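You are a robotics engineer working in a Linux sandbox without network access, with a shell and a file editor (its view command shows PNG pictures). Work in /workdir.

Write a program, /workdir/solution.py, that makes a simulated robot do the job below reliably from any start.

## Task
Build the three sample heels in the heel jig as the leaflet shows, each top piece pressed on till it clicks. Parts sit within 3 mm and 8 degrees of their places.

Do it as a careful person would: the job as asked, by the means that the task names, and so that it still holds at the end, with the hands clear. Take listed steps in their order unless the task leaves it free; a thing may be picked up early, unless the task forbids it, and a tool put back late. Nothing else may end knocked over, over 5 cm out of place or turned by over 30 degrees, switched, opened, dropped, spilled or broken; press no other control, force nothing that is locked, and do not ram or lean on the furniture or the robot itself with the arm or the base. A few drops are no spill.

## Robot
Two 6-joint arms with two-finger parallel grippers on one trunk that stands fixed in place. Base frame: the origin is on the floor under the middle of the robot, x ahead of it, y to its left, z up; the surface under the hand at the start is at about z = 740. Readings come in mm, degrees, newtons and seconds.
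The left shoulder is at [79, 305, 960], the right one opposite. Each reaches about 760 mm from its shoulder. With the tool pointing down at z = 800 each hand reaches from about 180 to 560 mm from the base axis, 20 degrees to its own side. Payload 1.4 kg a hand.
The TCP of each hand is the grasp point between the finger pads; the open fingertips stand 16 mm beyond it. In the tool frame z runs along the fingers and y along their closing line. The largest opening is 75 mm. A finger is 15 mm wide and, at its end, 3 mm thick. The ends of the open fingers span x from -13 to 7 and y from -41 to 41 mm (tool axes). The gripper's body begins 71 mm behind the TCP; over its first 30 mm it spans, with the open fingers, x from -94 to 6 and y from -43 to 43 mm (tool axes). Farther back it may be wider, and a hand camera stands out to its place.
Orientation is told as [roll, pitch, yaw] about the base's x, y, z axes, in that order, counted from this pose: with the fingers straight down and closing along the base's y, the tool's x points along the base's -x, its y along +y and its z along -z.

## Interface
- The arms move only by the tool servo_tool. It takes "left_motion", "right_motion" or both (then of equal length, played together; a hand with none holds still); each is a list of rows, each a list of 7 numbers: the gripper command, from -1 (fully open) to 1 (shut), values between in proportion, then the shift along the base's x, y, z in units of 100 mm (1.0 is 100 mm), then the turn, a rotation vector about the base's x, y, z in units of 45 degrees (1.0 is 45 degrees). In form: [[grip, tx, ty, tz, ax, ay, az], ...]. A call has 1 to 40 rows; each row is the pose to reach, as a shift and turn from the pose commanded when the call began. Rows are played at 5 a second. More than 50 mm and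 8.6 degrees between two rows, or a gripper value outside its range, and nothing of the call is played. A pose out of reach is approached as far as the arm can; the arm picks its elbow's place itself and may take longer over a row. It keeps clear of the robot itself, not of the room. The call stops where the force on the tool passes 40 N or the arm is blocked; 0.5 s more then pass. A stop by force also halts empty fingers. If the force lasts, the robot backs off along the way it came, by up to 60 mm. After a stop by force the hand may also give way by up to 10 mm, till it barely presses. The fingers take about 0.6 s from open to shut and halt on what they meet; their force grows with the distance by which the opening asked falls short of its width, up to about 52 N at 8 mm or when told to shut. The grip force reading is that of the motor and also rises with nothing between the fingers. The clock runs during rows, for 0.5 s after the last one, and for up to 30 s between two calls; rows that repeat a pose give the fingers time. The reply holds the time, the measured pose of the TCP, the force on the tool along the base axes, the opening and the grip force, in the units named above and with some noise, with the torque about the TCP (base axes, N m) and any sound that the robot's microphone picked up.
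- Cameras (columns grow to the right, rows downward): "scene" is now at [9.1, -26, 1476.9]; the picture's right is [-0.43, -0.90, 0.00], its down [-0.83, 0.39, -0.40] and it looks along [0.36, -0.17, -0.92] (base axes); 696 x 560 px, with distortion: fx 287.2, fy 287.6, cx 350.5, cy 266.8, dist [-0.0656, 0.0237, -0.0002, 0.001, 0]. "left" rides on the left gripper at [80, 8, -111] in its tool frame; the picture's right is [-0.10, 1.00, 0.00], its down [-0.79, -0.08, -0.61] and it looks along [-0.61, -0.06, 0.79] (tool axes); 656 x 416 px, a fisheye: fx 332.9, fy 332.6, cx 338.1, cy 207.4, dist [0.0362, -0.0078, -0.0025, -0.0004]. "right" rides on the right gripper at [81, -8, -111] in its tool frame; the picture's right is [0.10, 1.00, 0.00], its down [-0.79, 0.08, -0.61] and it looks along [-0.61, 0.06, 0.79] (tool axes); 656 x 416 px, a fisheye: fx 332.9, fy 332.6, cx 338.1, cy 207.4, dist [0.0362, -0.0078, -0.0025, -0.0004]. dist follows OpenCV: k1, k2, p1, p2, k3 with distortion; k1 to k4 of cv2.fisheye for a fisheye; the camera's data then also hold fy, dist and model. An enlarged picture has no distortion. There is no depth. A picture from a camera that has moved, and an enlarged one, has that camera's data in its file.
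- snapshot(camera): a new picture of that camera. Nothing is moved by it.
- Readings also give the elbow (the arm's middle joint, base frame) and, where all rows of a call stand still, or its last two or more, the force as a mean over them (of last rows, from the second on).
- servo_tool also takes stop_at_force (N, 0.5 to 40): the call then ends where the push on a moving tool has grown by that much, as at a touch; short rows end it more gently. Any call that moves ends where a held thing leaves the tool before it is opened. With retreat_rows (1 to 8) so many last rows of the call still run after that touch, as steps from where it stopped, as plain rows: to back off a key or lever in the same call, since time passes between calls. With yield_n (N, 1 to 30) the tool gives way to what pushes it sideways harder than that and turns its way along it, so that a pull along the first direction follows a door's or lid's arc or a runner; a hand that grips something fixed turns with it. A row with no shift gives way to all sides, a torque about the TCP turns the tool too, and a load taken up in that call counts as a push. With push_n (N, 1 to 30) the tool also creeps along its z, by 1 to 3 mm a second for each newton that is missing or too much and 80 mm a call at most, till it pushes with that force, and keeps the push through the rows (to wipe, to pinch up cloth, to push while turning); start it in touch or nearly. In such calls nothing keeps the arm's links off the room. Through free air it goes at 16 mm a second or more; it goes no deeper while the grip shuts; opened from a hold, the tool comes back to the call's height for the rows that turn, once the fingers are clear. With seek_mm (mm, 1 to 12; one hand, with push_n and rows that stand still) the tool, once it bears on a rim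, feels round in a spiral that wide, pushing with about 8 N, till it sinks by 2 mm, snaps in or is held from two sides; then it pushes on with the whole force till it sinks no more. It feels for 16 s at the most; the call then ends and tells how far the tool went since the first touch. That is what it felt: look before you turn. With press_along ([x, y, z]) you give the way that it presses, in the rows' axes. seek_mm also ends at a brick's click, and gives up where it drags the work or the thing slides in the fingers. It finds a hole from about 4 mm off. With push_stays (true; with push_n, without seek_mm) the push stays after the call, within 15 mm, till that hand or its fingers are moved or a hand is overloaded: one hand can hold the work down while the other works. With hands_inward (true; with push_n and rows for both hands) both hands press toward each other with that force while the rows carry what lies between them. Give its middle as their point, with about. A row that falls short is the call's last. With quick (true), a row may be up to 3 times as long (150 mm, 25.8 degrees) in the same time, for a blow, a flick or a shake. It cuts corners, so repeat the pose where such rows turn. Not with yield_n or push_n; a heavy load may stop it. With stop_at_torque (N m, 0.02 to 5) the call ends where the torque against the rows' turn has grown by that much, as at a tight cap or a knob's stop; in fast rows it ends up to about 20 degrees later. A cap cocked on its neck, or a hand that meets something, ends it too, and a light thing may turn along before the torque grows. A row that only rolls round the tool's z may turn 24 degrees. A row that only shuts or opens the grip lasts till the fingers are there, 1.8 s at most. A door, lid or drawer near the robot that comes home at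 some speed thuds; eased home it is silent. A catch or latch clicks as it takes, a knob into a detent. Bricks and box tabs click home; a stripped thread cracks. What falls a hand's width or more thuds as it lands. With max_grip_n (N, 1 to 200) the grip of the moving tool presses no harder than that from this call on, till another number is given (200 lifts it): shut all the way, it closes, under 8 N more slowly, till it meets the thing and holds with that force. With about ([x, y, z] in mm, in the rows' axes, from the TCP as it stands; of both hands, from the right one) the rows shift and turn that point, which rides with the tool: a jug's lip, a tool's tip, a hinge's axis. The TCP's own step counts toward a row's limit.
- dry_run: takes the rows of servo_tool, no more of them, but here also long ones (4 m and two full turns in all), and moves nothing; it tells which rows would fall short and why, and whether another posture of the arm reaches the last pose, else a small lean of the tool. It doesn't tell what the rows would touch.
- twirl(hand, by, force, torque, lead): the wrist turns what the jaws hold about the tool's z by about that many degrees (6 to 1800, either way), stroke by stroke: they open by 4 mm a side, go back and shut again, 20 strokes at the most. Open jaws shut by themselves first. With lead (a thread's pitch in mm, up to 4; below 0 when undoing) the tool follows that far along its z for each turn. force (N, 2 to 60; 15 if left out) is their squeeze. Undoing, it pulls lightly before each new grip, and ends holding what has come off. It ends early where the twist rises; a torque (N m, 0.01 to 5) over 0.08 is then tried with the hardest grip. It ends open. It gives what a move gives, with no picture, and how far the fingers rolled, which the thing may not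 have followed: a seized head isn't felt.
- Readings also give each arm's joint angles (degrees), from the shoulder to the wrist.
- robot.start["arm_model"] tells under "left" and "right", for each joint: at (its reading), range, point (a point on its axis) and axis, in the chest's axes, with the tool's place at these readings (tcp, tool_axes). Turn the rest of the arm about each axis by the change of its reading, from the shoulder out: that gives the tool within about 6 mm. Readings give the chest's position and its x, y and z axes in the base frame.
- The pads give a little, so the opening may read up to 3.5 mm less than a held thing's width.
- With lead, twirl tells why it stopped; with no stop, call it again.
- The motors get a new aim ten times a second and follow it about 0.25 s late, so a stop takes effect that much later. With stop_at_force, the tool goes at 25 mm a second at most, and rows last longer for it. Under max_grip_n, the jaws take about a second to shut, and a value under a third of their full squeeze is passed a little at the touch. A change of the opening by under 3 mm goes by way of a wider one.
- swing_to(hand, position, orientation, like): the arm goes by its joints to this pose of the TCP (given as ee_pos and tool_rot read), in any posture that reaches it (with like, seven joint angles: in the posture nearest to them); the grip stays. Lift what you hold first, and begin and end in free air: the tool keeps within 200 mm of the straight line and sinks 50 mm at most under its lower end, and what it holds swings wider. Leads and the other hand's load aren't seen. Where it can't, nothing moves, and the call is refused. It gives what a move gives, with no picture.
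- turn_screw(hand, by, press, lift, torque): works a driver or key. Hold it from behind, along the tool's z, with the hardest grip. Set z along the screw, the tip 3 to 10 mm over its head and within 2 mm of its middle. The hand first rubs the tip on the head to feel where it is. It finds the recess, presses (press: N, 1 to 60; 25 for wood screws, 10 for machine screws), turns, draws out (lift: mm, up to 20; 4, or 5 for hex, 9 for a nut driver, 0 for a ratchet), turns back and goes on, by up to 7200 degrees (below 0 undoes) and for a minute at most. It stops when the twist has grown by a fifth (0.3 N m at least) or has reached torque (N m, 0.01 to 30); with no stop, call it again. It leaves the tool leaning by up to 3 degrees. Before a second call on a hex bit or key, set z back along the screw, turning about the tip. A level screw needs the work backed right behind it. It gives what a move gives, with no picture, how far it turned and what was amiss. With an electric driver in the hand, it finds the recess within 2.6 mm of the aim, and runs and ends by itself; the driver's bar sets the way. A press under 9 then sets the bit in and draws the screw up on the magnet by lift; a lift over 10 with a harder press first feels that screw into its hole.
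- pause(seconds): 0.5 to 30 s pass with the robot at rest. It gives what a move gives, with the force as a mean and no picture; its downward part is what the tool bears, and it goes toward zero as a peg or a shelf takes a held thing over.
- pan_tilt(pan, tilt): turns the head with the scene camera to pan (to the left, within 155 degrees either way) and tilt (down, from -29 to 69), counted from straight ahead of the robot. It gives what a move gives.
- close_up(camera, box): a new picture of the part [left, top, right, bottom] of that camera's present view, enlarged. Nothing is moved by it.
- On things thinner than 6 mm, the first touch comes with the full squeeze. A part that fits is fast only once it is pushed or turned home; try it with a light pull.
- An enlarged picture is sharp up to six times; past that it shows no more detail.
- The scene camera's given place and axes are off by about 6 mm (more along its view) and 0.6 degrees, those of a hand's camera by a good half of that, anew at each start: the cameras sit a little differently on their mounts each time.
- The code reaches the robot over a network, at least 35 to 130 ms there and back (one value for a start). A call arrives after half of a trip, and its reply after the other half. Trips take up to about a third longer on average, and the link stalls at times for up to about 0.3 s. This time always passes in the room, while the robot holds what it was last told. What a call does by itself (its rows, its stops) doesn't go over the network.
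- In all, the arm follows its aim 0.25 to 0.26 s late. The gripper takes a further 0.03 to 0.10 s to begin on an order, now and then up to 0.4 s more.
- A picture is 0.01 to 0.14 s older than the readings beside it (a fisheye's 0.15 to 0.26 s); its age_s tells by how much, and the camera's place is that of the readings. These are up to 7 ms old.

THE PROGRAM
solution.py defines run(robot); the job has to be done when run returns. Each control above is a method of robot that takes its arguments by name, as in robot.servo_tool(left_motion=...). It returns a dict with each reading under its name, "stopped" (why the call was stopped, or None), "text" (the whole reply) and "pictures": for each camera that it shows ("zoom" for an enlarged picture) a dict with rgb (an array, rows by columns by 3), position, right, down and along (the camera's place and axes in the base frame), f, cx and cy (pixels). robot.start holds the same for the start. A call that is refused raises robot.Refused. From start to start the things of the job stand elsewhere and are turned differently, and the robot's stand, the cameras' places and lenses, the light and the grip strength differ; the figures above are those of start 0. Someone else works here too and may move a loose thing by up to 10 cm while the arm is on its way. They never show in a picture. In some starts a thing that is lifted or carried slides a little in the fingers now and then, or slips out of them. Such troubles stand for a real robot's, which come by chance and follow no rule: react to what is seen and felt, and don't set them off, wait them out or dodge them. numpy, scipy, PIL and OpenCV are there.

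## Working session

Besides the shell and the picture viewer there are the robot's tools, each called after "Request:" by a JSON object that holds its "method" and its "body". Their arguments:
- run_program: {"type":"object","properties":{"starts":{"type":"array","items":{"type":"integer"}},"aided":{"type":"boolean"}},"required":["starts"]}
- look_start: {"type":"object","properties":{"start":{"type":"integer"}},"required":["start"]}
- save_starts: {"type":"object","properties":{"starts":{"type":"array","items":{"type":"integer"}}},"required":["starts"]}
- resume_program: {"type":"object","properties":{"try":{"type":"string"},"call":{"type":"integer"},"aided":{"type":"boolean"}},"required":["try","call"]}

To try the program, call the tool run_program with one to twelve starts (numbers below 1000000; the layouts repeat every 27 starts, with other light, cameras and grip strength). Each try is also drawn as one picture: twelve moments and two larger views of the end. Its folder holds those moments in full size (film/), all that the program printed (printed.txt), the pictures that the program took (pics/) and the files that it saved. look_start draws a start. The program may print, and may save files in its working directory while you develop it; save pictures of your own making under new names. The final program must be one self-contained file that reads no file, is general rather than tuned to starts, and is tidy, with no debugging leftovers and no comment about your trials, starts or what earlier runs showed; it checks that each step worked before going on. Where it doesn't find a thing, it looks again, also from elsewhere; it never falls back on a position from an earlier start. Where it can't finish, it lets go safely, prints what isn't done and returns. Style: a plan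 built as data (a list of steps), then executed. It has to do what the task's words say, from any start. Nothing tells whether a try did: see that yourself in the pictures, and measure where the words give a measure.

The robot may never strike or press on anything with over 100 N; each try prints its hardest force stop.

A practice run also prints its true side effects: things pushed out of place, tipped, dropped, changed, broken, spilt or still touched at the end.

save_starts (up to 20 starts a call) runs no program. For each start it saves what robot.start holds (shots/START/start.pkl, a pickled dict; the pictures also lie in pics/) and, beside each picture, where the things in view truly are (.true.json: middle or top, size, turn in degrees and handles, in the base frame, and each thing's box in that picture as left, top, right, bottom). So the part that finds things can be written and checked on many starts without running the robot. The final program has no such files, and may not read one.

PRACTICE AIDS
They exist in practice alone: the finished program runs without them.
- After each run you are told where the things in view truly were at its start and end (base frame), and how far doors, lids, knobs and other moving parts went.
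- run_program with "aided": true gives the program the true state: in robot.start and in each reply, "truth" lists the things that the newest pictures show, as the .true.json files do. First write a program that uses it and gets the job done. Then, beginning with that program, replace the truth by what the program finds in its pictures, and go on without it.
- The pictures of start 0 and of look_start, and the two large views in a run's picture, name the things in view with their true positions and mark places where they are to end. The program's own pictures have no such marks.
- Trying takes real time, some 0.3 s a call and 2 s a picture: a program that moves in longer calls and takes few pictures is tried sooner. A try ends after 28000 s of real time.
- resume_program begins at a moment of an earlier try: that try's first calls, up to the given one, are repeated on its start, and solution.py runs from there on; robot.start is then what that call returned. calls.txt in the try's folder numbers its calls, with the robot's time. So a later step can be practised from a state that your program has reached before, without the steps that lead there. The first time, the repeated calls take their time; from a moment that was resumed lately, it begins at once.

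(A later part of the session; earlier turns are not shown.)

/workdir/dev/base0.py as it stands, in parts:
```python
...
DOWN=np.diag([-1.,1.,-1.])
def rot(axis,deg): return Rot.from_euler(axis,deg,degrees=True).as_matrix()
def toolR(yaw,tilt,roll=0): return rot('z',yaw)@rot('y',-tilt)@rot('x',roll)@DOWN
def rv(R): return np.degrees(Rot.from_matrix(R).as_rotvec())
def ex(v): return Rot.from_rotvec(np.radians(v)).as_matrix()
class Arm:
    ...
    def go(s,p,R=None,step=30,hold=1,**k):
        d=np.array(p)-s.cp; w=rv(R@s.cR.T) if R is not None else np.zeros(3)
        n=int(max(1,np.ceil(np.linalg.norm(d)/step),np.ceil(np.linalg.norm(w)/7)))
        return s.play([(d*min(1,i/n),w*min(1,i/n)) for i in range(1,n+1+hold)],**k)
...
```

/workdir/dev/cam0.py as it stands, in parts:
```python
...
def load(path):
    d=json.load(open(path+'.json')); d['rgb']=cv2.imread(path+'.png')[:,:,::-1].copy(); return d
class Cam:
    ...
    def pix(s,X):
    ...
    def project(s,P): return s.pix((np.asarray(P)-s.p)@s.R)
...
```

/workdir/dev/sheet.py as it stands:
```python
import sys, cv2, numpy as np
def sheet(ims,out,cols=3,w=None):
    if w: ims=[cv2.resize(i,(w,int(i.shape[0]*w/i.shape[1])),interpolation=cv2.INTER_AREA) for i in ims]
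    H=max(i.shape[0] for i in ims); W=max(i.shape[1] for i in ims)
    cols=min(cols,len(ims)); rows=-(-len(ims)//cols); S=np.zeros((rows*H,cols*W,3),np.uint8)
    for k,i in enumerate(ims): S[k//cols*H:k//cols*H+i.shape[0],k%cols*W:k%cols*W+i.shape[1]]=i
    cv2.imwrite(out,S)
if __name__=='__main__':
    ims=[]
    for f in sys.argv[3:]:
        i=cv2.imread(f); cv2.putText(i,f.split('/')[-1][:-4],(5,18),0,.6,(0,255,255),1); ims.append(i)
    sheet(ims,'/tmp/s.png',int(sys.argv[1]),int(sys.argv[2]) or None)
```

Request:
{"method": "run_program", "body": {"starts": [0], "aided": true}}

```text
start 0: the program ran to its end; ended at 49 s after 37 calls; force stops 0; side effects: none; picture: runs/005_start0/film.png
truly, at the start (base frame, mm): low heel seat middle [531.0, 195.0, 758.0], turned 51.0 degrees; large lift middle [631.0, 140.0, 744.0], turned 71.0 degrees; middling lift middle [439.0, 197.0, 744.0], turned -88.0 degrees; medium heel seat middle [541.0, -383.0, 762.0], turned -55.0 degrees; large lift middle [369.0, -203.0, 744.0], turned 147.0 degrees; middling lift middle [304.0, 116.0, 744.0], turned -118.0 degrees; small lift middle [383.0, 0.0, 744.0], turned -119.0 degrees; high heel seat middle [639.0, -245.0, 766.0], turned 31.0 degrees; large lift middle [390.0, -95.0, 744.0], turned -26.0 degrees; middling lift middle [418.0, -529.0, 744.0], turned 153.0 degrees; small lift middle [352.0, -365.0, 744.0], turned 44.0 degrees; tiny lift middle [615.0, -110.0, 744.0], turned -4.0 degrees; top piece middle [703.0, -410.0, 744.0], turned -44.0 degrees; top piece middle [686.0, -76.0, 744.0], turned -23.0 degrees; top piece middle [547.0, 85.0, 744.0], turned 113.0 degrees
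truly, at the end (base frame, mm): low heel seat middle [531.0, 195.0, 758.0], turned 51.0 degrees; large lift middle [631.0, 140.0, 744.0], turned 71.0 degrees; middling lift middle [439.0, 197.0, 744.0], turned -88.0 degrees; medium heel seat middle [541.0, -383.0, 762.0], turned -55.0 degrees; large lift middle [369.0, -203.0, 744.0], turned 147.0 degrees; middling lift middle [304.0, 116.0, 744.0], turned -118.0 degrees; small lift middle [383.0, 0.0, 744.0], turned -119.0 degrees; high heel seat middle [639.0, -245.0, 766.0], turned 31.0 degrees; large lift middle [390.0, -95.0, 744.0], turned -26.0 degrees; middling lift middle [418.0, -529.0, 744.0], turned 153.0 degrees; small lift middle [352.0, -365.0, 744.0], turned 44.0 degrees; tiny lift middle [615.0, -110.0, 744.0], turned -4.0 degrees; top piece middle [703.0, -410.0, 744.0], turned -44.0 degrees; top piece middle [686.0, -76.0, 744.0], turned -23.0 degrees; top piece middle [547.0, 85.0, 744.0], turned 113.0 degrees; leaflet middle [831.0, -81.0, 873.0], turned -89.0 degrees
go 4.1 [ 0.8 -2.2  3.4] [ 0.5 -0.6  0.1] [-7.7 -4.6  0.1]
pause 5.2 [ 0.8 -2.   3.5] [ 0.5 -0.6  0.2] [-4.6 -2.7 -1.3]
pause 6.3 [ 0.8 -1.9  3.6] [ 0.5 -0.6  0.2] [-4.4 -3.  -0.8]
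pause 7.5 [ 0.9 -1.8  3.6] [ 0.5 -0.6  0.2] [-5.6 -3.1 -0.1]
pause 8.6 [ 0.9 -1.7  3.6] [ 0.5 -0.6  0.2] [-5.7 -2.9  0.8]
zero 9.4 [ 0.9 -1.7  3.6] [ 0.5 -0.6  0.2] [-5.3 -3.5 -0.8]
zero 10.2 [ 1.  -1.4  3.4] [ 0.5 -0.6  0.2] [-4.4 -2.8  0.4]
zero 11.1 [ 1.  -1.3  3.5] [ 0.5 -0.7  0.2] [-4.7 -2.8  0. ]
zero 11.9 [ 1.  -1.3  3.5] [ 0.5 -0.7  0.2] [-5.1 -3.1 -0.4]
zero 12.7 [ 1.  -1.2  3.5] [ 0.5 -0.7  0.2] [-4.6 -3.4 -0.2]
zero6 14.5 [ 1.1 -1.1  3.5] [ 0.5 -0.7  0.2] [-4.8 -3.6  0.1]
zero6 16.4 [ 1.1 -1.   3.6] [ 0.5 -0.7  0.2] [-4.5 -2.1  0.4]
zero6 18.2 [ 1.2 -0.9  3.7] [ 0.5 -0.7  0.2] [-4.4 -2.8 -0.1]
pause 20.8 [ 1.3 -0.8  3.7] [ 0.5 -0.7  0.2] [-4.9 -3.1  0.2]
pause 23.5 [ 1.3 -0.7  3.7] [ 0.5 -0.7  0.2] [-4.2 -2.5 -0.5]
pause 26.1 [ 1.4 -0.5  3.7] [ 0.5 -0.7  0.2] [-3.5 -2.5 -0.2]
down 26.9 [ 1.3 -0.3  3.7] [ 0.4 -0.6  0.2] [-5.3 -2.8  0. ]
down 27.8 [1.2 0.  5.2] [ 0.5 -0.5  0.2] [-3.  -1.6  1. ]
down 28.6 [0.9 0.2 6. ] [ 0.4 -0.4  0.2] [-1.   0.2  0.9]
down 29.4 [2.  0.1 7.5] [ 0.5 -0.6  0.1] [2.3 2.3 2.1]
down 30.2 [1.8 0.5 7.4] [ 0.4 -0.5  0.2] [-0.1 -0.4  1.2]
down 31.1 [2.  0.7 8.6] [ 0.5 -0.6  0.2] [-3.2 -1.4  1.8]
down 31.9 [2.6 0.3 8.3] [ 0.5 -0.6  0.1] [3.4 0.2 1.2]
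down 32.7 [2.  0.9 8.7] [ 0.5 -0.6  0.2] [ 1.6 -1.6  1.9]
down 33.6 [2.3 0.5 9.3] [ 0.5 -0.7  0.1] [0.2 0.6 1. ]
down 34.4 [1.9 0.7 8.6] [ 0.5 -0.6  0.2] [-0.1 -0.4  0.7]
down 35.2 [1.9 0.7 9. ] [ 0.5 -0.6  0.2] [-0.5  0.   0.2]
down 36.1 [1.6 0.9 7.8] [ 0.4 -0.5  0.2] [-1.1 -0.5  0.9]
pause 37.2 [1.6 0.5 7.2] [ 0.4 -0.4  0.2] [-0.7 -0.5  2.3]
pause 38.3 [1.5 0.5 7.1] [ 0.4 -0.4  0.2] [-1.1 -0.8  1. ]
up 39.1 [ -4.1  -2.  -11.5] [-0.5  1.3  0.2] [-2.7 -2.6 -2.6]
slow 44.6 [2.6 1.3 8.7] [ 0.5 -0.6  0.2] [1.2 0.  1.1]
up 45.4 [ -6.8  -3.2 -14.3] [-0.6  1.7  0.2] [ 2.4  0.1 -2.6]
mid 47.2 [2.4 1.1 8.2] [ 0.4 -0.6  0.2] [0.6 0.4 1.2]
up 48.1 [ -4.   -2.5 -11.2] [-0.5  1.3  0.2] [ 1.6  1.  -1.6]
fast 48.9 [ 5.7  3.2 11.8] [ 0.7 -1.2  0.2] [ 0.1 -0.9  2.8]
```

```bash
cd /workdir/dev; (cat base0.py; sed 1d cam0.py) > ../solution.py; cat >> ../solution.py <<'E'
def run(robot):
    T=robot.start['truth']
    arms={s:Arm(robot,s) for s in ('left','right')}
    log=[]
    def shots(a,maxd=290):
        r=robot.snapshot(camera=a.side); c=Cam(r['pictures'][a.side]); log.append((a.side,'raw',None,r,c.d))
        things=[(t['name'],np.array(t['centre']),t,42) for t in T]+[('jig',np.array([521,y,748.]),None,70) for y in (-4,-88,-172)]
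        for n,P,t,rad in things:
            uv=c.project(P); d=np.linalg.norm(P-c.p)
            if d>maxd or not(130<uv[0]<530 and 40<uv[1]<290): continue
            if uv[1]>150 and not 270<uv[0]<390: continue
            h=max(55,rad*333/d+20)
            b=[uv[0]-h,uv[1]-h*.63,uv[0]+h,uv[1]+h*.63]
            b=[int(np.clip(v,0,m)) for v,m in zip(b,(656,416,656,416))]
            r=robot.close_up(camera=a.side,box=b); log.append((a.side,n,t,r,r['pictures']['zoom']))
    a=arms['right']
    for p,y,t in [([370,-200,815],0,0),([390,-40,830],40,0),([352,-365,815],-30,0),([418,-500,815],-40,0),([490,-383,840],0,15),([560,-400,840],-10,30),([580,-245,850],0,30),([560,-100,820],20,25),([520,-172,810],0,20),([520,-88,810],0,25),([480,-120,850],50,8),([470,-200,850],-40,5)]:
        a.go(np.array([a.cp[0],a.cp[1],870.]),hold=0); a.go([p[0],p[1],870],toolR(y,t),hold=0); a.go(p,hold=3); shots(a)
    a.go([400,-400,900],toolR(0,10))
    for g in (-1,-.6,-.3,0,.5,1):
        a.g=g; a.go(a.cp,hold=5); r=robot.close_up(camera='right',box=[200,100,470,320]); log.append(('right','fingers',a.gap,a.r,r['pictures']['zoom']))
        r=robot.snapshot(camera='right'); log.append(('right','fingersraw',a.gap,a.r,r['pictures']['right']))
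    a=arms['left']
    for p,y,t in [([304,116,815],0,0),([439,197,815],-20,0),([510,195,840],0,15),([520,85,820],-20,20),([490,110,850],-70,5),([520,0,820],0,28)]:
        a.go(np.array([a.cp[0],a.cp[1],870.]),hold=0); a.go([p[0],p[1],870],toolR(y,t),hold=0); a.go(p,hold=3); shots(a)
    pickle.dump(log,open('log.pkl','wb')); print(len(log))
E
```

```text
(no output)
```

Request:
{"method": "run_program", "body": {"starts": [0], "aided": true}}

```text
start 0: the program ran to its end; ended at 105 s after 124 calls; force stops 0; side effects: none; picture: runs/006_start0/film.png
truly, at the start (base frame, mm): low heel seat middle [531.0, 195.0, 758.0], turned 51.0 degrees; large lift middle [631.0, 140.0, 744.0], turned 71.0 degrees; middling lift middle [439.0, 197.0, 744.0], turned -88.0 degrees; medium heel seat middle [541.0, -383.0, 762.0], turned -55.0 degrees; large lift middle [369.0, -203.0, 744.0], turned 147.0 degrees; middling lift middle [304.0, 116.0, 744.0], turned -118.0 degrees; small lift middle [383.0, 0.0, 744.0], turned -119.0 degrees; high heel seat middle [639.0, -245.0, 766.0], turned 31.0 degrees; large lift middle [390.0, -95.0, 744.0], turned -26.0 degrees; middling lift middle [418.0, -529.0, 744.0], turned 153.0 degrees; small lift middle [352.0, -365.0, 744.0], turned 44.0 degrees; tiny lift middle [615.0, -110.0, 744.0], turned -4.0 degrees; top piece middle [703.0, -410.0, 744.0], turned -44.0 degrees; top piece middle [686.0, -76.0, 744.0], turned -23.0 degrees; top piece middle [547.0, 85.0, 744.0], turned 113.0 degrees
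truly, at the end (base frame, mm): low heel seat middle [531.0, 195.0, 758.0], turned 51.0 degrees; large lift middle [631.0, 140.0, 744.0], turned 71.0 degrees; middling lift middle [439.0, 197.0, 744.0], turned -88.0 degrees; medium heel seat middle [541.0, -383.0, 762.0], turned -55.0 degrees; large lift middle [369.0, -203.0, 744.0], turned 147.0 degrees; middling lift middle [304.0, 116.0, 744.0], turned -118.0 degrees; small lift middle [383.0, 0.0, 744.0], turned -119.0 degrees; high heel seat middle [639.0, -245.0, 766.0], turned 31.0 degrees; large lift middle [390.0, -95.0, 744.0], turned -26.0 degrees; middling lift middle [418.0, -529.0, 744.0], turned 153.0 degrees; small lift middle [352.0, -365.0, 744.0], turned 44.0 degrees; tiny lift middle [615.0, -110.0, 744.0], turned -4.0 degrees; top piece middle [703.0, -410.0, 744.0], turned -44.0 degrees; top piece middle [686.0, -76.0, 744.0], turned -23.0 degrees; top piece middle [547.0, 85.0, 744.0], turned 113.0 degrees; leaflet middle [831.0, -81.0, 873.0], turned -89.0 degrees
63
```

```bash
cd /workdir/dev; cat > /tmp/m.py <<'E'
import sys; sys.path.insert(0,'/workdir/dev')
from cam0 import *; from sheet import sheet
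L=pickle.load(open('/workdir/runs/006_start0/log.pkl','rb'))
ims=[]
for i,l in enumerate(L):
    if 'raw' in l[1]: continue
    im=l[4]['rgb'][:,:,::-1].copy(); cv2.putText(im,f'{i} {l[1]}',(5,45),0,1.6,(0,255,255),3); ims.append(im)
sheet(ims,'/tmp/s.png',8,230)
E
python3 /tmp/m.py
```

```text
(no output)
```

View /tmp/s.png

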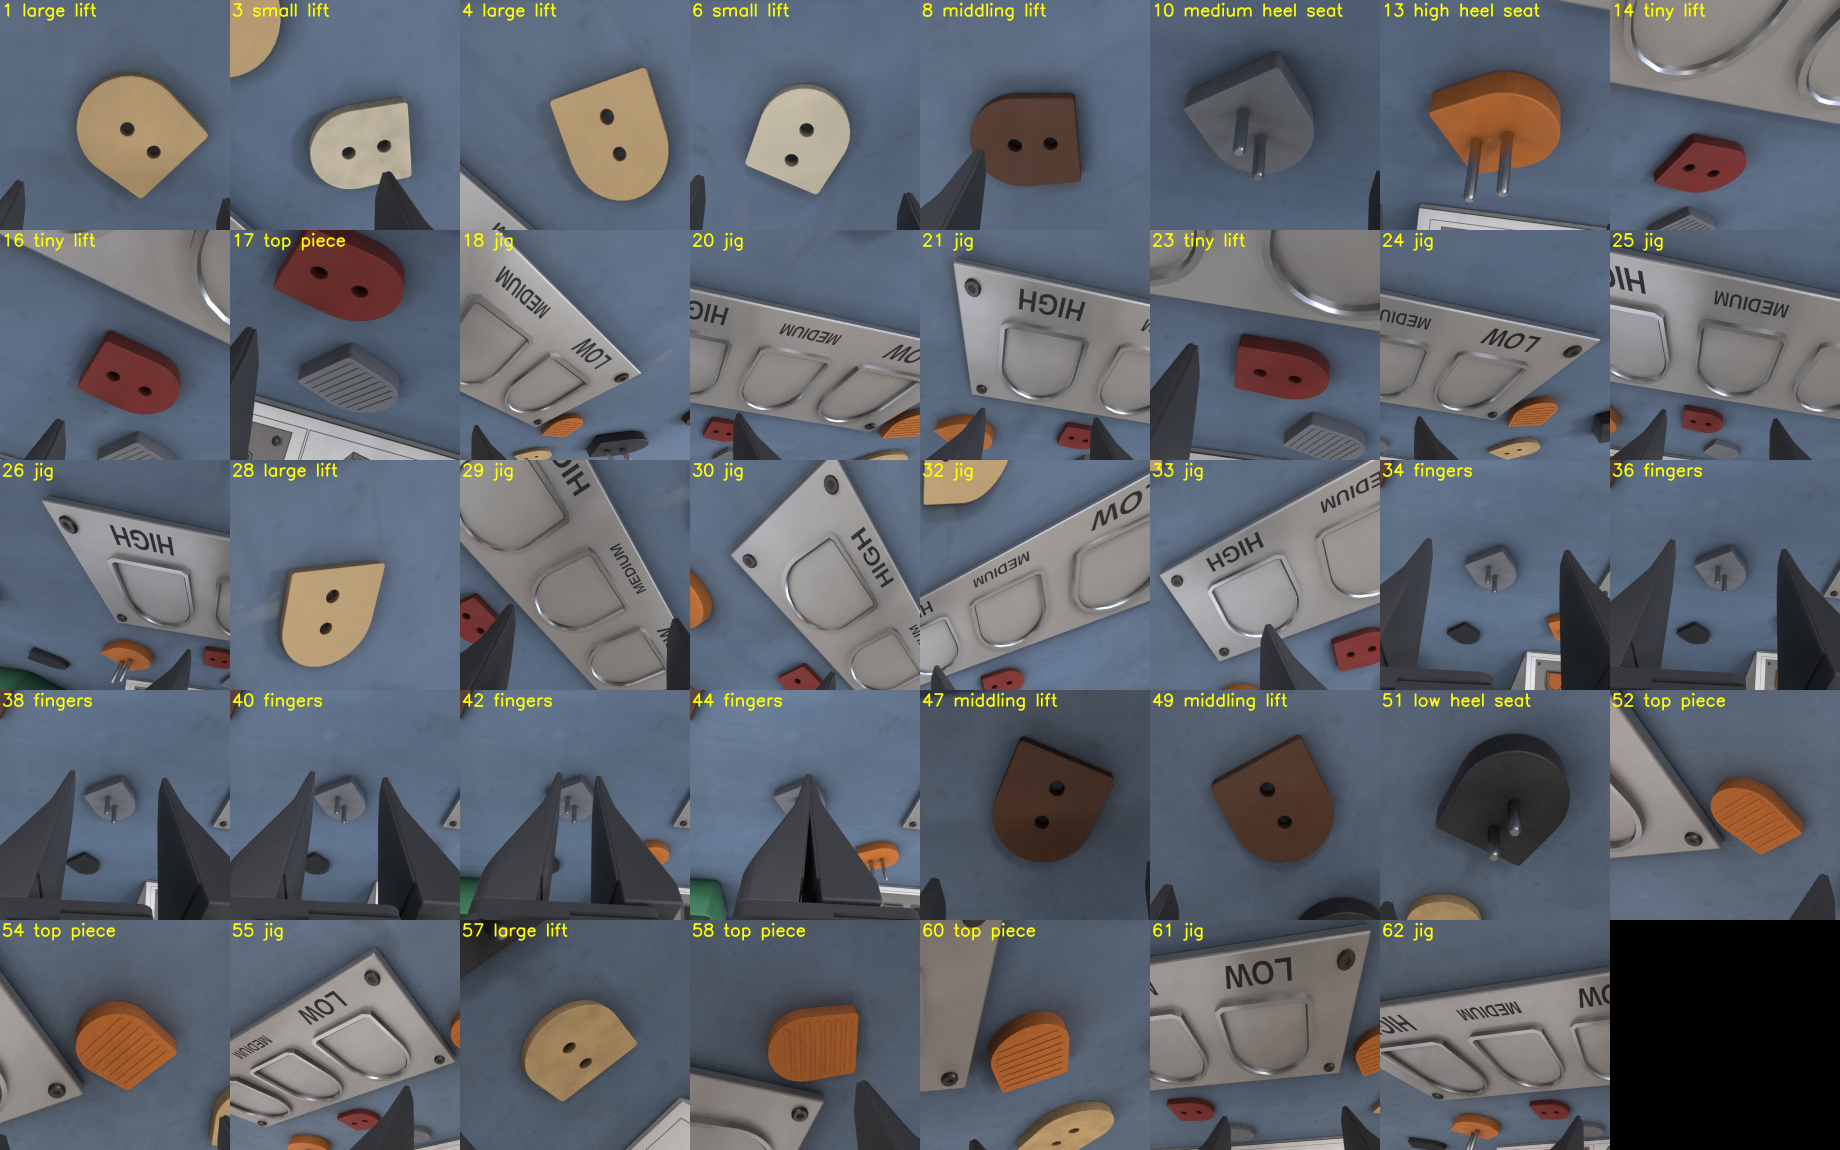

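```bash
cd /workdir/dev; cat > /tmp/m.py <<'E'
import sys; sys.path.insert(0,'/workdir/dev')
from cam0 import *; from sheet import sheet; from base0 import *
L=pickle.load(open('/workdir/runs/006_start0/log.pkl','rb'))
ims=[]
for i in (34,40,44):
    l=L[i]; c=Cam(l[4]); r=l[3]; p=np.array(r['right_ee_pos']); R=rot('xyz',r['right_tool_rot'])@DOWN; g=l[2]
    print(g,(c.p-p)@R, c.f,c.c)
    im=(255*(l[4]['rgb'][:,:,::-1]/255.)**.6).astype(np.uint8).copy()
    for s in(-1,1):
        for x,z,col in[(0,0,(0,0,255)),(0,16,(0,255,0)),(7,16,(255,0,0)),(-13,16,(255,255,0)),(7,0,(0,255,255))]:
            cv2.circle(im,tuple(c.project(p+R@[x,s*g/2,z]).round().astype(int).tolist()),2,col,-1)
    ims.append(im)
sheet(ims,'/tmp/s.png',3)
print([ (L[i][2]) for i in range(34,45,2)])
E
python3 /tmp/m.py
```

```text
75.0 [  79.92   -8.3  -110.93] [740.5 740.5] [336.2 321.1]
37.9 [  79.81   -7.89 -110.95] [740.5 740.5] [336.2 321.1]
0.0 [  79.64   -8.09 -110.55] [740.5 740.5] [336.2 321.1]
[75.0, 60.1, 49.0, 37.9, 19.0, 0.0]
```

View /tmp/s.png

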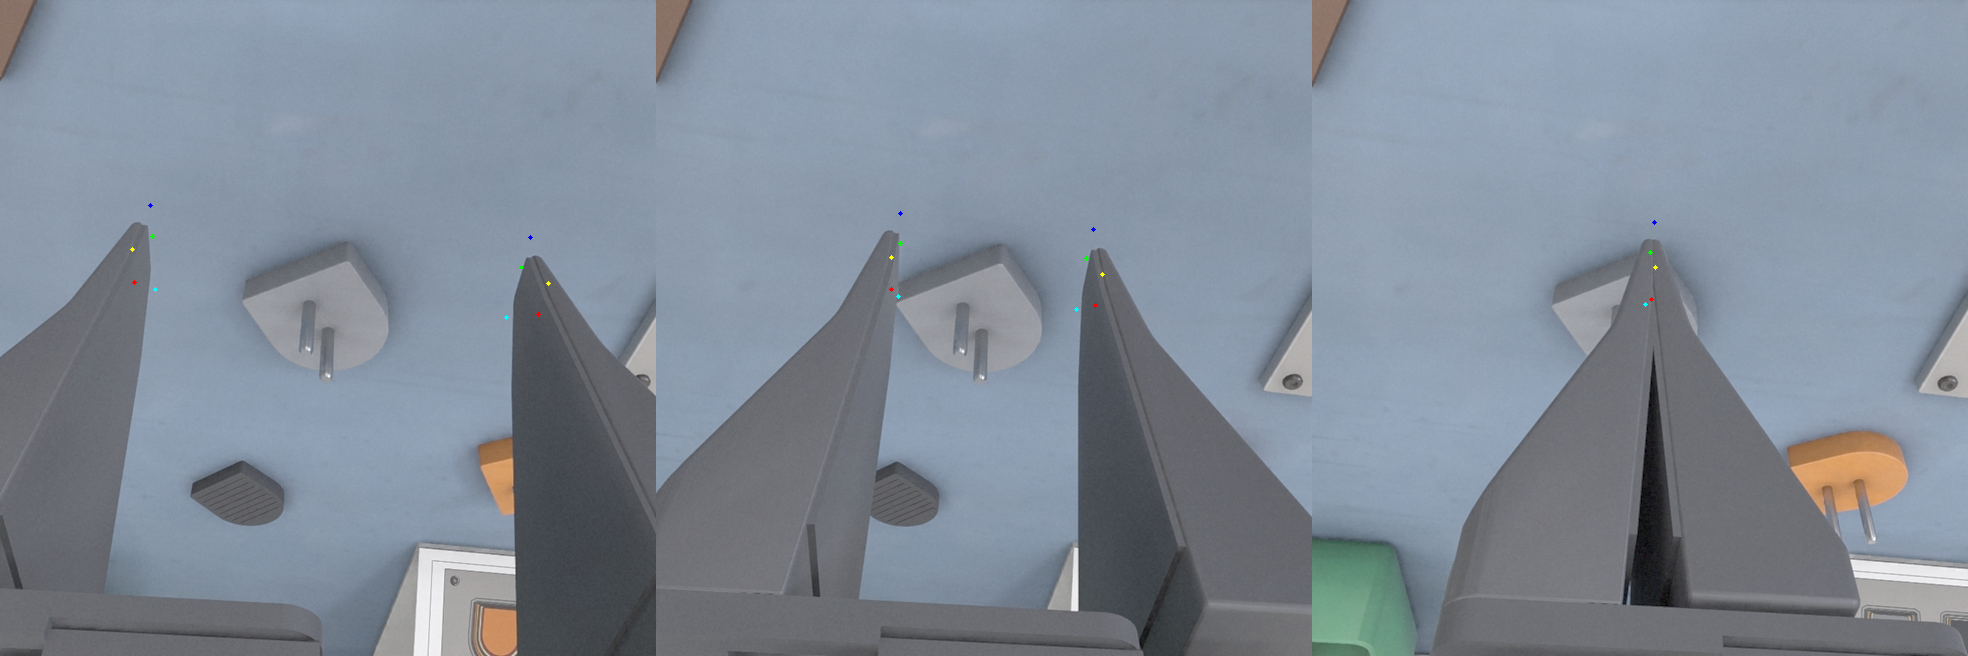

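```bash
cd /workdir/dev; cat > /tmp/m.py <<'E'
import sys; sys.path.insert(0,'/workdir/dev')
from cam0 import *; from sheet import sheet; from base0 import *
L=pickle.load(open('/workdir/runs/006_start0/log.pkl','rb'))
ims=[]
for i in (34,):
    l=L[i]; c=Cam(l[4]); r=l[3]; p=np.array(r['right_ee_pos']); R=rot('xyz',r['right_tool_rot'])@DOWN; g=l[2]
    src=(255*np.clip(l[4]['rgb'][:,:,::-1]/140.,0,1)**.7).astype(np.uint8).copy()
    for s in(-1,1):
        k=8; xs=np.arange(-70,20,1/k); zs=np.arange(-75,25,1/k)
        X,Z=np.meshgrid(xs,zs); uv=c.project(p+np.stack([X,X*0+s*g/2+.1,Z],-1)@R.T).astype(np.float32)
        im=cv2.remap(src,uv[...,0],uv[...,1],cv2.INTER_CUBIC)
        for x in range(-70,20,10):
            for z in range(-70,25,10): cv2.circle(im,((x+70)*k,(z+75)*k),2,(0,0,255) if x==0 or z==0 else (0,255,255),-1)
        ims.append(im)
sheet(ims,'/tmp/s.png',3)
E
python3 /tmp/m.py
```

```text
(no output)
```

View /tmp/s.png

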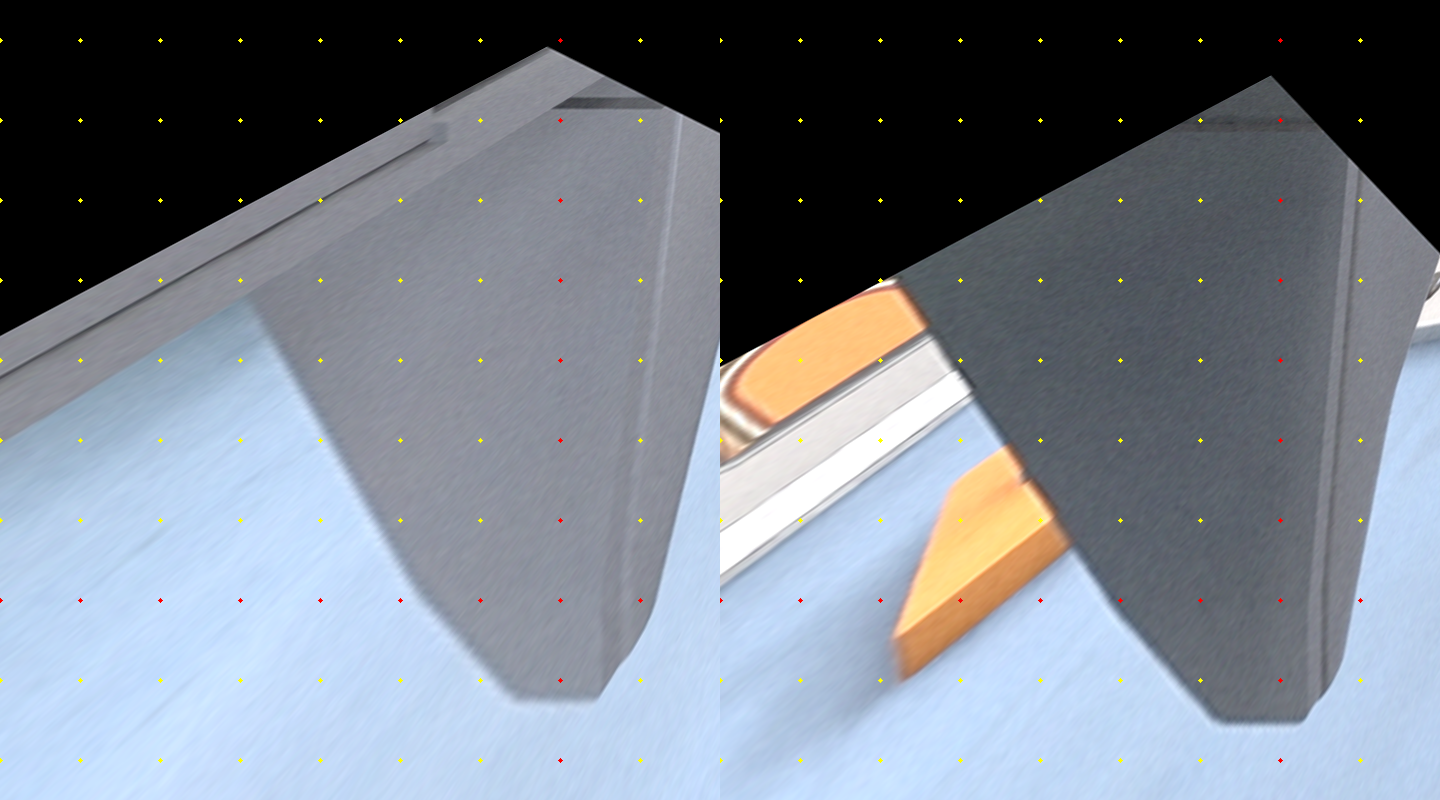

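```bash
cd /workdir/dev; cat > cal0.py <<'E'
from cam0 import *; from base0 import rot,ex,rv,DOWN
from scipy.optimize import least_squares
from sheet import sheet
def seg(a,b,step=2.,trim=.5):
    a,b=np.array(a,float),np.array(b,float); L=np.linalg.norm(b-a); return a,b,L
def line(a,b,n):
    a,b=np.array(a,float),np.array(b,float); t=(np.arange(n)+.5)/n
    return a+t[:,None]*(b-a),np.tile((b-a)/np.linalg.norm(b-a),(n,1))
def outline(L,W,tap,a,n=1):
    # origin: flat end middle. CCW
    t=np.linspace(-np.pi/2,np.pi/2,36*n); P=np.c_[L-a+a*np.cos(t),W/2*np.sin(t)]; D=np.c_[-a*np.sin(t),W/2*np.cos(t)]; D/=np.linalg.norm(D,axis=1)[:,None]
    wf=W/2-tap
    e=lambda x:wf+tap*x/(L-a)
    parts=[(P,D),line([L-a,W/2],[3,e(3)],12*n),line([0,wf-3],[0,-wf+3],20*n),line([3,-e(3)],[L-a,-W/2],12*n)]
    return np.vstack([p[0] for p in parts]),np.vstack([p[1] for p in parts])
def prism(P,D,z0,z1,b,eye,draft=0,b0=None):
    N=np.c_[D[:,1],-D[:,0]]; D3=np.c_[D,0*D[:,0]]
    h=((eye[:2]-P)*N).sum(1); out=[]
    v=np.c_[h,eye[2]-z1+0*h]; v/=np.linalg.norm(v,axis=1)[:,None]
    m=np.where((h>0)[:,None],[.707,.707],np.c_[v[:,1],-v[:,0]])
    out.append((np.c_[P+N*((b*(m[:,0]-1))-draft)[:,None],z1+b*(m[:,1]-1)],D3,(h<0)|(v[:,0]>.2),np.where(h>0,.5,1)))
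    b0=b if b0 is None else b0
    m=np.c_[v[:,1],-v[:,0]]
    out.append((np.c_[P+N*(b0*(m[:,0]-1))[:,None],z0+b0*(m[:,1]+1)],D3,v[:,0]>.2,np.ones(len(h))))
    return out
def circle(c,r,z,n=16):
    t=np.arange(n)*2*np.pi/n
    return (np.c_[c[0]+r*np.cos(t),c[1]+r*np.sin(t),z+0*t],np.c_[-np.sin(t),np.cos(t),0*t],np.ones(n,bool),np.ones(n))
def pin(c,r,z0,z1,eye,ch):
    u=eye[:2]-c; u=u/np.linalg.norm(u); s=np.array([-u[1],u[0]]); out=[]
    for k in(-1,1):
        P,D=line([*(c+k*r*s),z0+1],[*(c+k*r*s),z1-ch-.5],10); out.append((P,D,np.ones(10,bool),np.ones(10)))
    t=np.linspace(-1.2,1.2,7); n=np.cos(t)[:,None]*u+np.sin(t)[:,None]*s
    out.append((np.c_[c+r*n,z0+0*t],np.c_[-n[:,1],n[:,0],0*t],np.ones(7,bool),np.ones(7)))
    t=np.linspace(-.5,.5,3); n=-np.cos(t)[:,None]*u+np.sin(t)[:,None]*s
    out.append((np.c_[c+(r-ch)*n,z1+0*t],np.c_[-n[:,1],n[:,0],0*t],np.ones(3,bool),np.ones(3)))
    return out
def cat(o): return [np.concatenate([x[i] for x in o]) for i in range(4)]
def samp(img,uv): uv=uv.astype(np.float32); return cv2.remap(img,uv[...,0],uv[...,1],cv2.INTER_LINEAR,borderMode=cv2.BORDER_REPLICATE)
def search(img,uv,n,reach,sig):
    s=np.arange(-reach-2,reach+3.); t=np.c_[-n[:,1],n[:,0]]
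    G=uv[:,None]+s[None,:,None]*n[:,None]
    pr=sum(samp(img,G+k*t[:,None]) for k in(-1.5,0,1.5))/3
    g=np.linalg.norm(pr[:,2:]-pr[:,:-2],axis=2)/2
    a,b,c=g[:,:-2],g[:,1:-1],g[:,2:]; pk=(b>a)&(b>=c)&(b>1.5)
    off=s[2:-2]+np.where(pk,.5*(a-c)/np.minimum(a-2*b+c,-1e-6),0)
    sc=pk*np.sqrt(b)*np.exp(-.5*(off/sig)**2); k=sc.argmax(1); i=np.arange(len(k))
    return off[i,k],np.where(pk[i,k],b[i,k],0)
def normals(c,X,D):
    uv=c.pix(X); t=c.pix(X+.05*D)-uv; t/=np.linalg.norm(t,axis=1)[:,None]+1e-12
    return uv,np.c_[t[:,1],-t[:,0]]
def bundle(views,model,par,free,sched,prior={}):
    # views: dict(cam,R,t,key)
    for sig in sched:
        for v in views:
            eye=-v['t']@v['R']; P,D,vis,w=cat(model(v['key'],par,eye)); uv,n=normals(v['cam'],P@v['R'].T+v['t'],D@v['R'].T)
            off,g=search(v['img'],uv,n,int(3*sig),sig); H,W=v['img'].shape[:2]
            vis=vis&(uv>4).all(1)&(uv[:,0]<W-4)&(uv[:,1]<H-4)
            if 'mask' in v: vis&=samp(v['mask'],uv[:,None])[:,0]<.5
            v.update(eye=eye,uv=uv,n=n,tg=uv+off[:,None]*n,w=vis*w*np.sqrt(g/(g+4)),off=off,vis=vis)
        def unp(x):
            p=dict(par); p.update({k:x[i] for i,k in enumerate(free)}); return p,x[len(free):].reshape(-1,6)
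        def res1(v,p,d):
            P=cat(model(v['key'],p,v['eye']))[0]
            return ((v['cam'].pix(P@(v['R']@ex(d[3:])).T+v['t']+d[:3])-v['tg'])*v['n']).sum(1)*v['w']
        def res(x):
            p,d=unp(x); return np.concatenate([res1(v,p,d[i]) for i,v in enumerate(views)]+[[(p[k]-m)/s for k,(m,s) in prior.items()]])
        x=np.r_[[par[k] for k in free],np.zeros(6*len(views))]
        for it in range(3):
            r=res(x); J=np.zeros((len(r),len(x))); p,d=unp(x); o=0
            for i in range(len(free)): y=x.copy(); y[i]+=1e-3; J[:,i]=(res(y)-r)/1e-3
            for i,v in enumerate(views):
                n=len(v['w'])
                for j in range(6): e=d[i].copy(); e[j]+=1e-3; J[o:o+n,len(free)+6*i+j]=(res1(v,p,e)-r[o:o+n])/1e-3
                o+=n
            w=1/(1+(r/(sig*.5))**2); w[o:]=1
            x=x-np.linalg.solve((J.T*w)@J+np.eye(len(x))*.02*sig**2,(J.T*w)@r)
        p,d=unp(x); par.update(p)
        for i,v in enumerate(views): v['R']=v['R']@ex(d[i][3:]); v['t']=v['t']+d[i][:3]
    return par
def draw(v):
    im=v['cam'].img[:,:,::-1].copy()
    for u,o,w,vis in zip(v['uv'],v['off'],v['w'],v['vis']):
        if vis: cv2.circle(im,tuple((u*16).round().astype(int).tolist()),20,(0,255,0) if abs(o)<1 and w>0 else (0,0,255),-1,cv2.LINE_AA,4)
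    return im
def coarse(v,model,par,rng=110):
    P,D,vis,w=cat(model(v['key'],par,-v['t']@v['R'])); uv,n=normals(v['cam'],P@v['R'].T+v['t'],D@v['R'].T)
    im=cv2.GaussianBlur(v['img'],(0,0),1.5); gx=cv2.Sobel(im,-1,1,0)/8; gy=cv2.Sobel(im,-1,0,1)/8
    S=np.zeros((2*rng+1,2*rng+1)); maps=[]
    for k in range(12):
        c,s=np.cos(k*np.pi/12),np.sin(k*np.pi/12); a=np.linalg.norm(c*gx+s*gy,axis=2); b=np.linalg.norm(-s*gx+c*gy,axis=2)
        m=np.clip(a-2*b,0,None); m=(m/(m+2)).astype(np.float32); maps.append(np.pad(cv2.GaussianBlur(cv2.dilate(m,np.ones((5,5))),(0,0),3),rng))
    for u,nn,ok in zip(uv.round().astype(int),n,vis):
        if ok and 0<=u[0]<im.shape[1] and 0<=u[1]<im.shape[0]: S+=maps[int(round(np.arctan2(nn[1],nn[0])/np.pi*12))%12][u[1]:u[1]+2*rng+1,u[0]:u[0]+2*rng+1]
    dy,dx=np.array(np.unravel_index(S.argmax(),S.shape))-rng
    c=v['cam']; u=uv[vis].mean(0); a=np.r_[(u-c.c)/c.f,1]; b=np.r_[(u+[dx,dy]-c.c)/c.f,1]; w=np.cross(a,b)/np.linalg.norm(a)/np.linalg.norm(b)
    Q=ex(np.degrees(w)); v['R']=Q@v['R']; v['t']=Q@v['t']
def mk(d,key,Rw,tw):
    c=Cam(d); return dict(cam=c,key=key,img=cv2.GaussianBlur(c.img.astype(np.float32),(0,0),.7),R=c.R.T@Rw,t=c.R.T@(tw-c.p))
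E
cat > cal1.py <<'E'
from cal0 import *
L=pickle.load(open('/workdir/runs/006_start0/log.pkl','rb'))
par=dict(tap=1.2,ar=.5,b=.6,bt=.6,hr=3.5,sp=16,pr=3,ch=1,hs=14,hl=8,ht=8.5,draft=0,z_low=36,z_medium=44,z_high=52)
dims=dict(seat=(60,56),large=(56.9,52.4),middling=(53.8,48.8),small=(50.7,45.2),tiny=(47.6,41.6),t42=(47.6,41.6),t38=(44.5,38))
for k,(l,w) in dims.items(): par['L'+k]=l; par['W'+k]=w; par['h'+k]=17; par['tap'+k]=w*.025
def model(key,p,eye):
    k='seat' if key in('low','medium','high') else key
    h=p['hs'] if k=='seat' else p['ht'] if k[1] in '34' else p['hl']
    o=prism(*outline(p['L'+k],p['W'+k],p['tap'+k],p['ar']*p['W'+k]),0,h,p['bt'] if k=='seat' else p['b'],eye,p['draft'])
    for i in(0,1):
        c=np.array([p['h'+k]+i*p['sp'],0])
        if k=='seat': o+=pin(c,p['pr'],h,p['z_'+key],eye,p['ch'])
        elif k[1] not in '34': o.append(circle(c,p['hr'],h))
    return o
V=[]
for i,l in enumerate(L):
    t=l[2]
    if not isinstance(t,dict): continue
    key=t['name'].split()[0]
    if key=='top': key='t%d'%t['size'][0]
    Rw=rot('z',t['yaw']+90); tw=np.array([*t['centre'][:2],740])-Rw[:,0]*t['size'][1]/2
    v=mk(l[4],key,Rw,tw); v['i']=i; coarse(v,model,par); V.append(v)
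bundle(V,model,par,[],[12,8,6,4])
free=['ar','b','bt','hr','pr','ch','hs','hl','ht','sp']+[a+k for k in dims for a in('L','W','h','tap') if not(a=='h' and k[1] in '34')]
pr={'Wseat':(56,.01),'Wlarge':(52.4,.1),'Wt42':(41.6,.01),'Wt38':(38,.01)}
bundle(V,model,par,free,[6,4,3,2,2,1.5,1.5,1.5],pr)
print({k:round(float(v),2) for k,v in par.items()})
for v in V:
    c=v['cam']; t=L[v['i']][2]; Rw=rot('z',t['yaw']+90)
    print(v['i'],v['key'],rv(Rw@v['R'].T@c.R.T), np.median(abs(v['off'][v['w']>0])).round(2))
sheet([draw(V[i]) for i in (2,5,6,8,9,14)],'/tmp/s.png',3)
E
time python3 cal1.py
```

```text
{'tap': 1.2, 'ar': 0.5, 'b': 0.16, 'bt': 1.52, 'hr': 3.51, 'sp': 17.95, 'pr': 2.98, 'ch': 0.62, 'hs': 14.94, 'hl': 7.63, 'ht': 8.83, 'draft': 0.0, 'z_low': 36.0, 'z_medium': 44.0, 'z_high': 52.0, 'Lseat': 60.25, 'Wseat': 56.0, 'hseat': 15.29, 'tapseat': 1.44, 'Llarge': 56.68, 'Wlarge': 52.38, 'hlarge': 14.28, 'taplarge': 1.5, 'Lmiddling': 53.41, 'Wmiddling': 48.5, 'hmiddling': 13.41, 'tapmiddling': 1.47, 'Lsmall': 50.47, 'Wsmall': 44.96, 'hsmall': 12.84, 'tapsmall': 1.49, 'Ltiny': 47.46, 'Wtiny': 41.65, 'htiny': 12.22, 'taptiny': 1.5, 'Lt42': 48.25, 'Wt42': 41.6, 'ht42': 17.0, 'tapt42': 1.54, 'Lt38': 44.43, 'Wt38': 38.0, 'ht38': 17.0, 'tapt38': 1.43}
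1 large [-2.27  2.47  2.86] 0.08
3 small [-3.42  1.69  2.9 ] 0.08
4 large [-3.69  1.39  2.58] 0.07
6 small [-0.03  3.52  3.19] 0.06
8 middling [1.22 3.68 3.63] 0.1
10 medium [-0.95  3.63  2.24] 0.44
13 high [-2.86  3.89  2.49] 0.18
14 tiny [-2.8   3.51  2.42] 0.13
16 tiny [-3.66  2.58  2.57] 0.14
17 t42 [-3.23  2.68  2.48] 0.18
23 tiny [-3.76  2.7   2.86] 0.12
28 large [-3.05  2.57  2.72] 0.11
47 middling [-1.24  0.02 -0.74] 0.13
49 middling [-1.18 -0.02 -0.36] 0.11
51 low [-1.48  0.3  -1.55] 0.32
52 t38 [-1.36  0.02 -1.46] 0.08
54 t38 [-0.89  0.35 -1.25] 0.08
57 large [-0.77  0.78  0.18] 0.12
58 t38 [-0.85  0.45 -0.76] 0.07
60 t38 [ 1.07 -5.02 -2.83] 0.59
real	0m21.075s
user	0m23.206s
sys	0m0.951s
```

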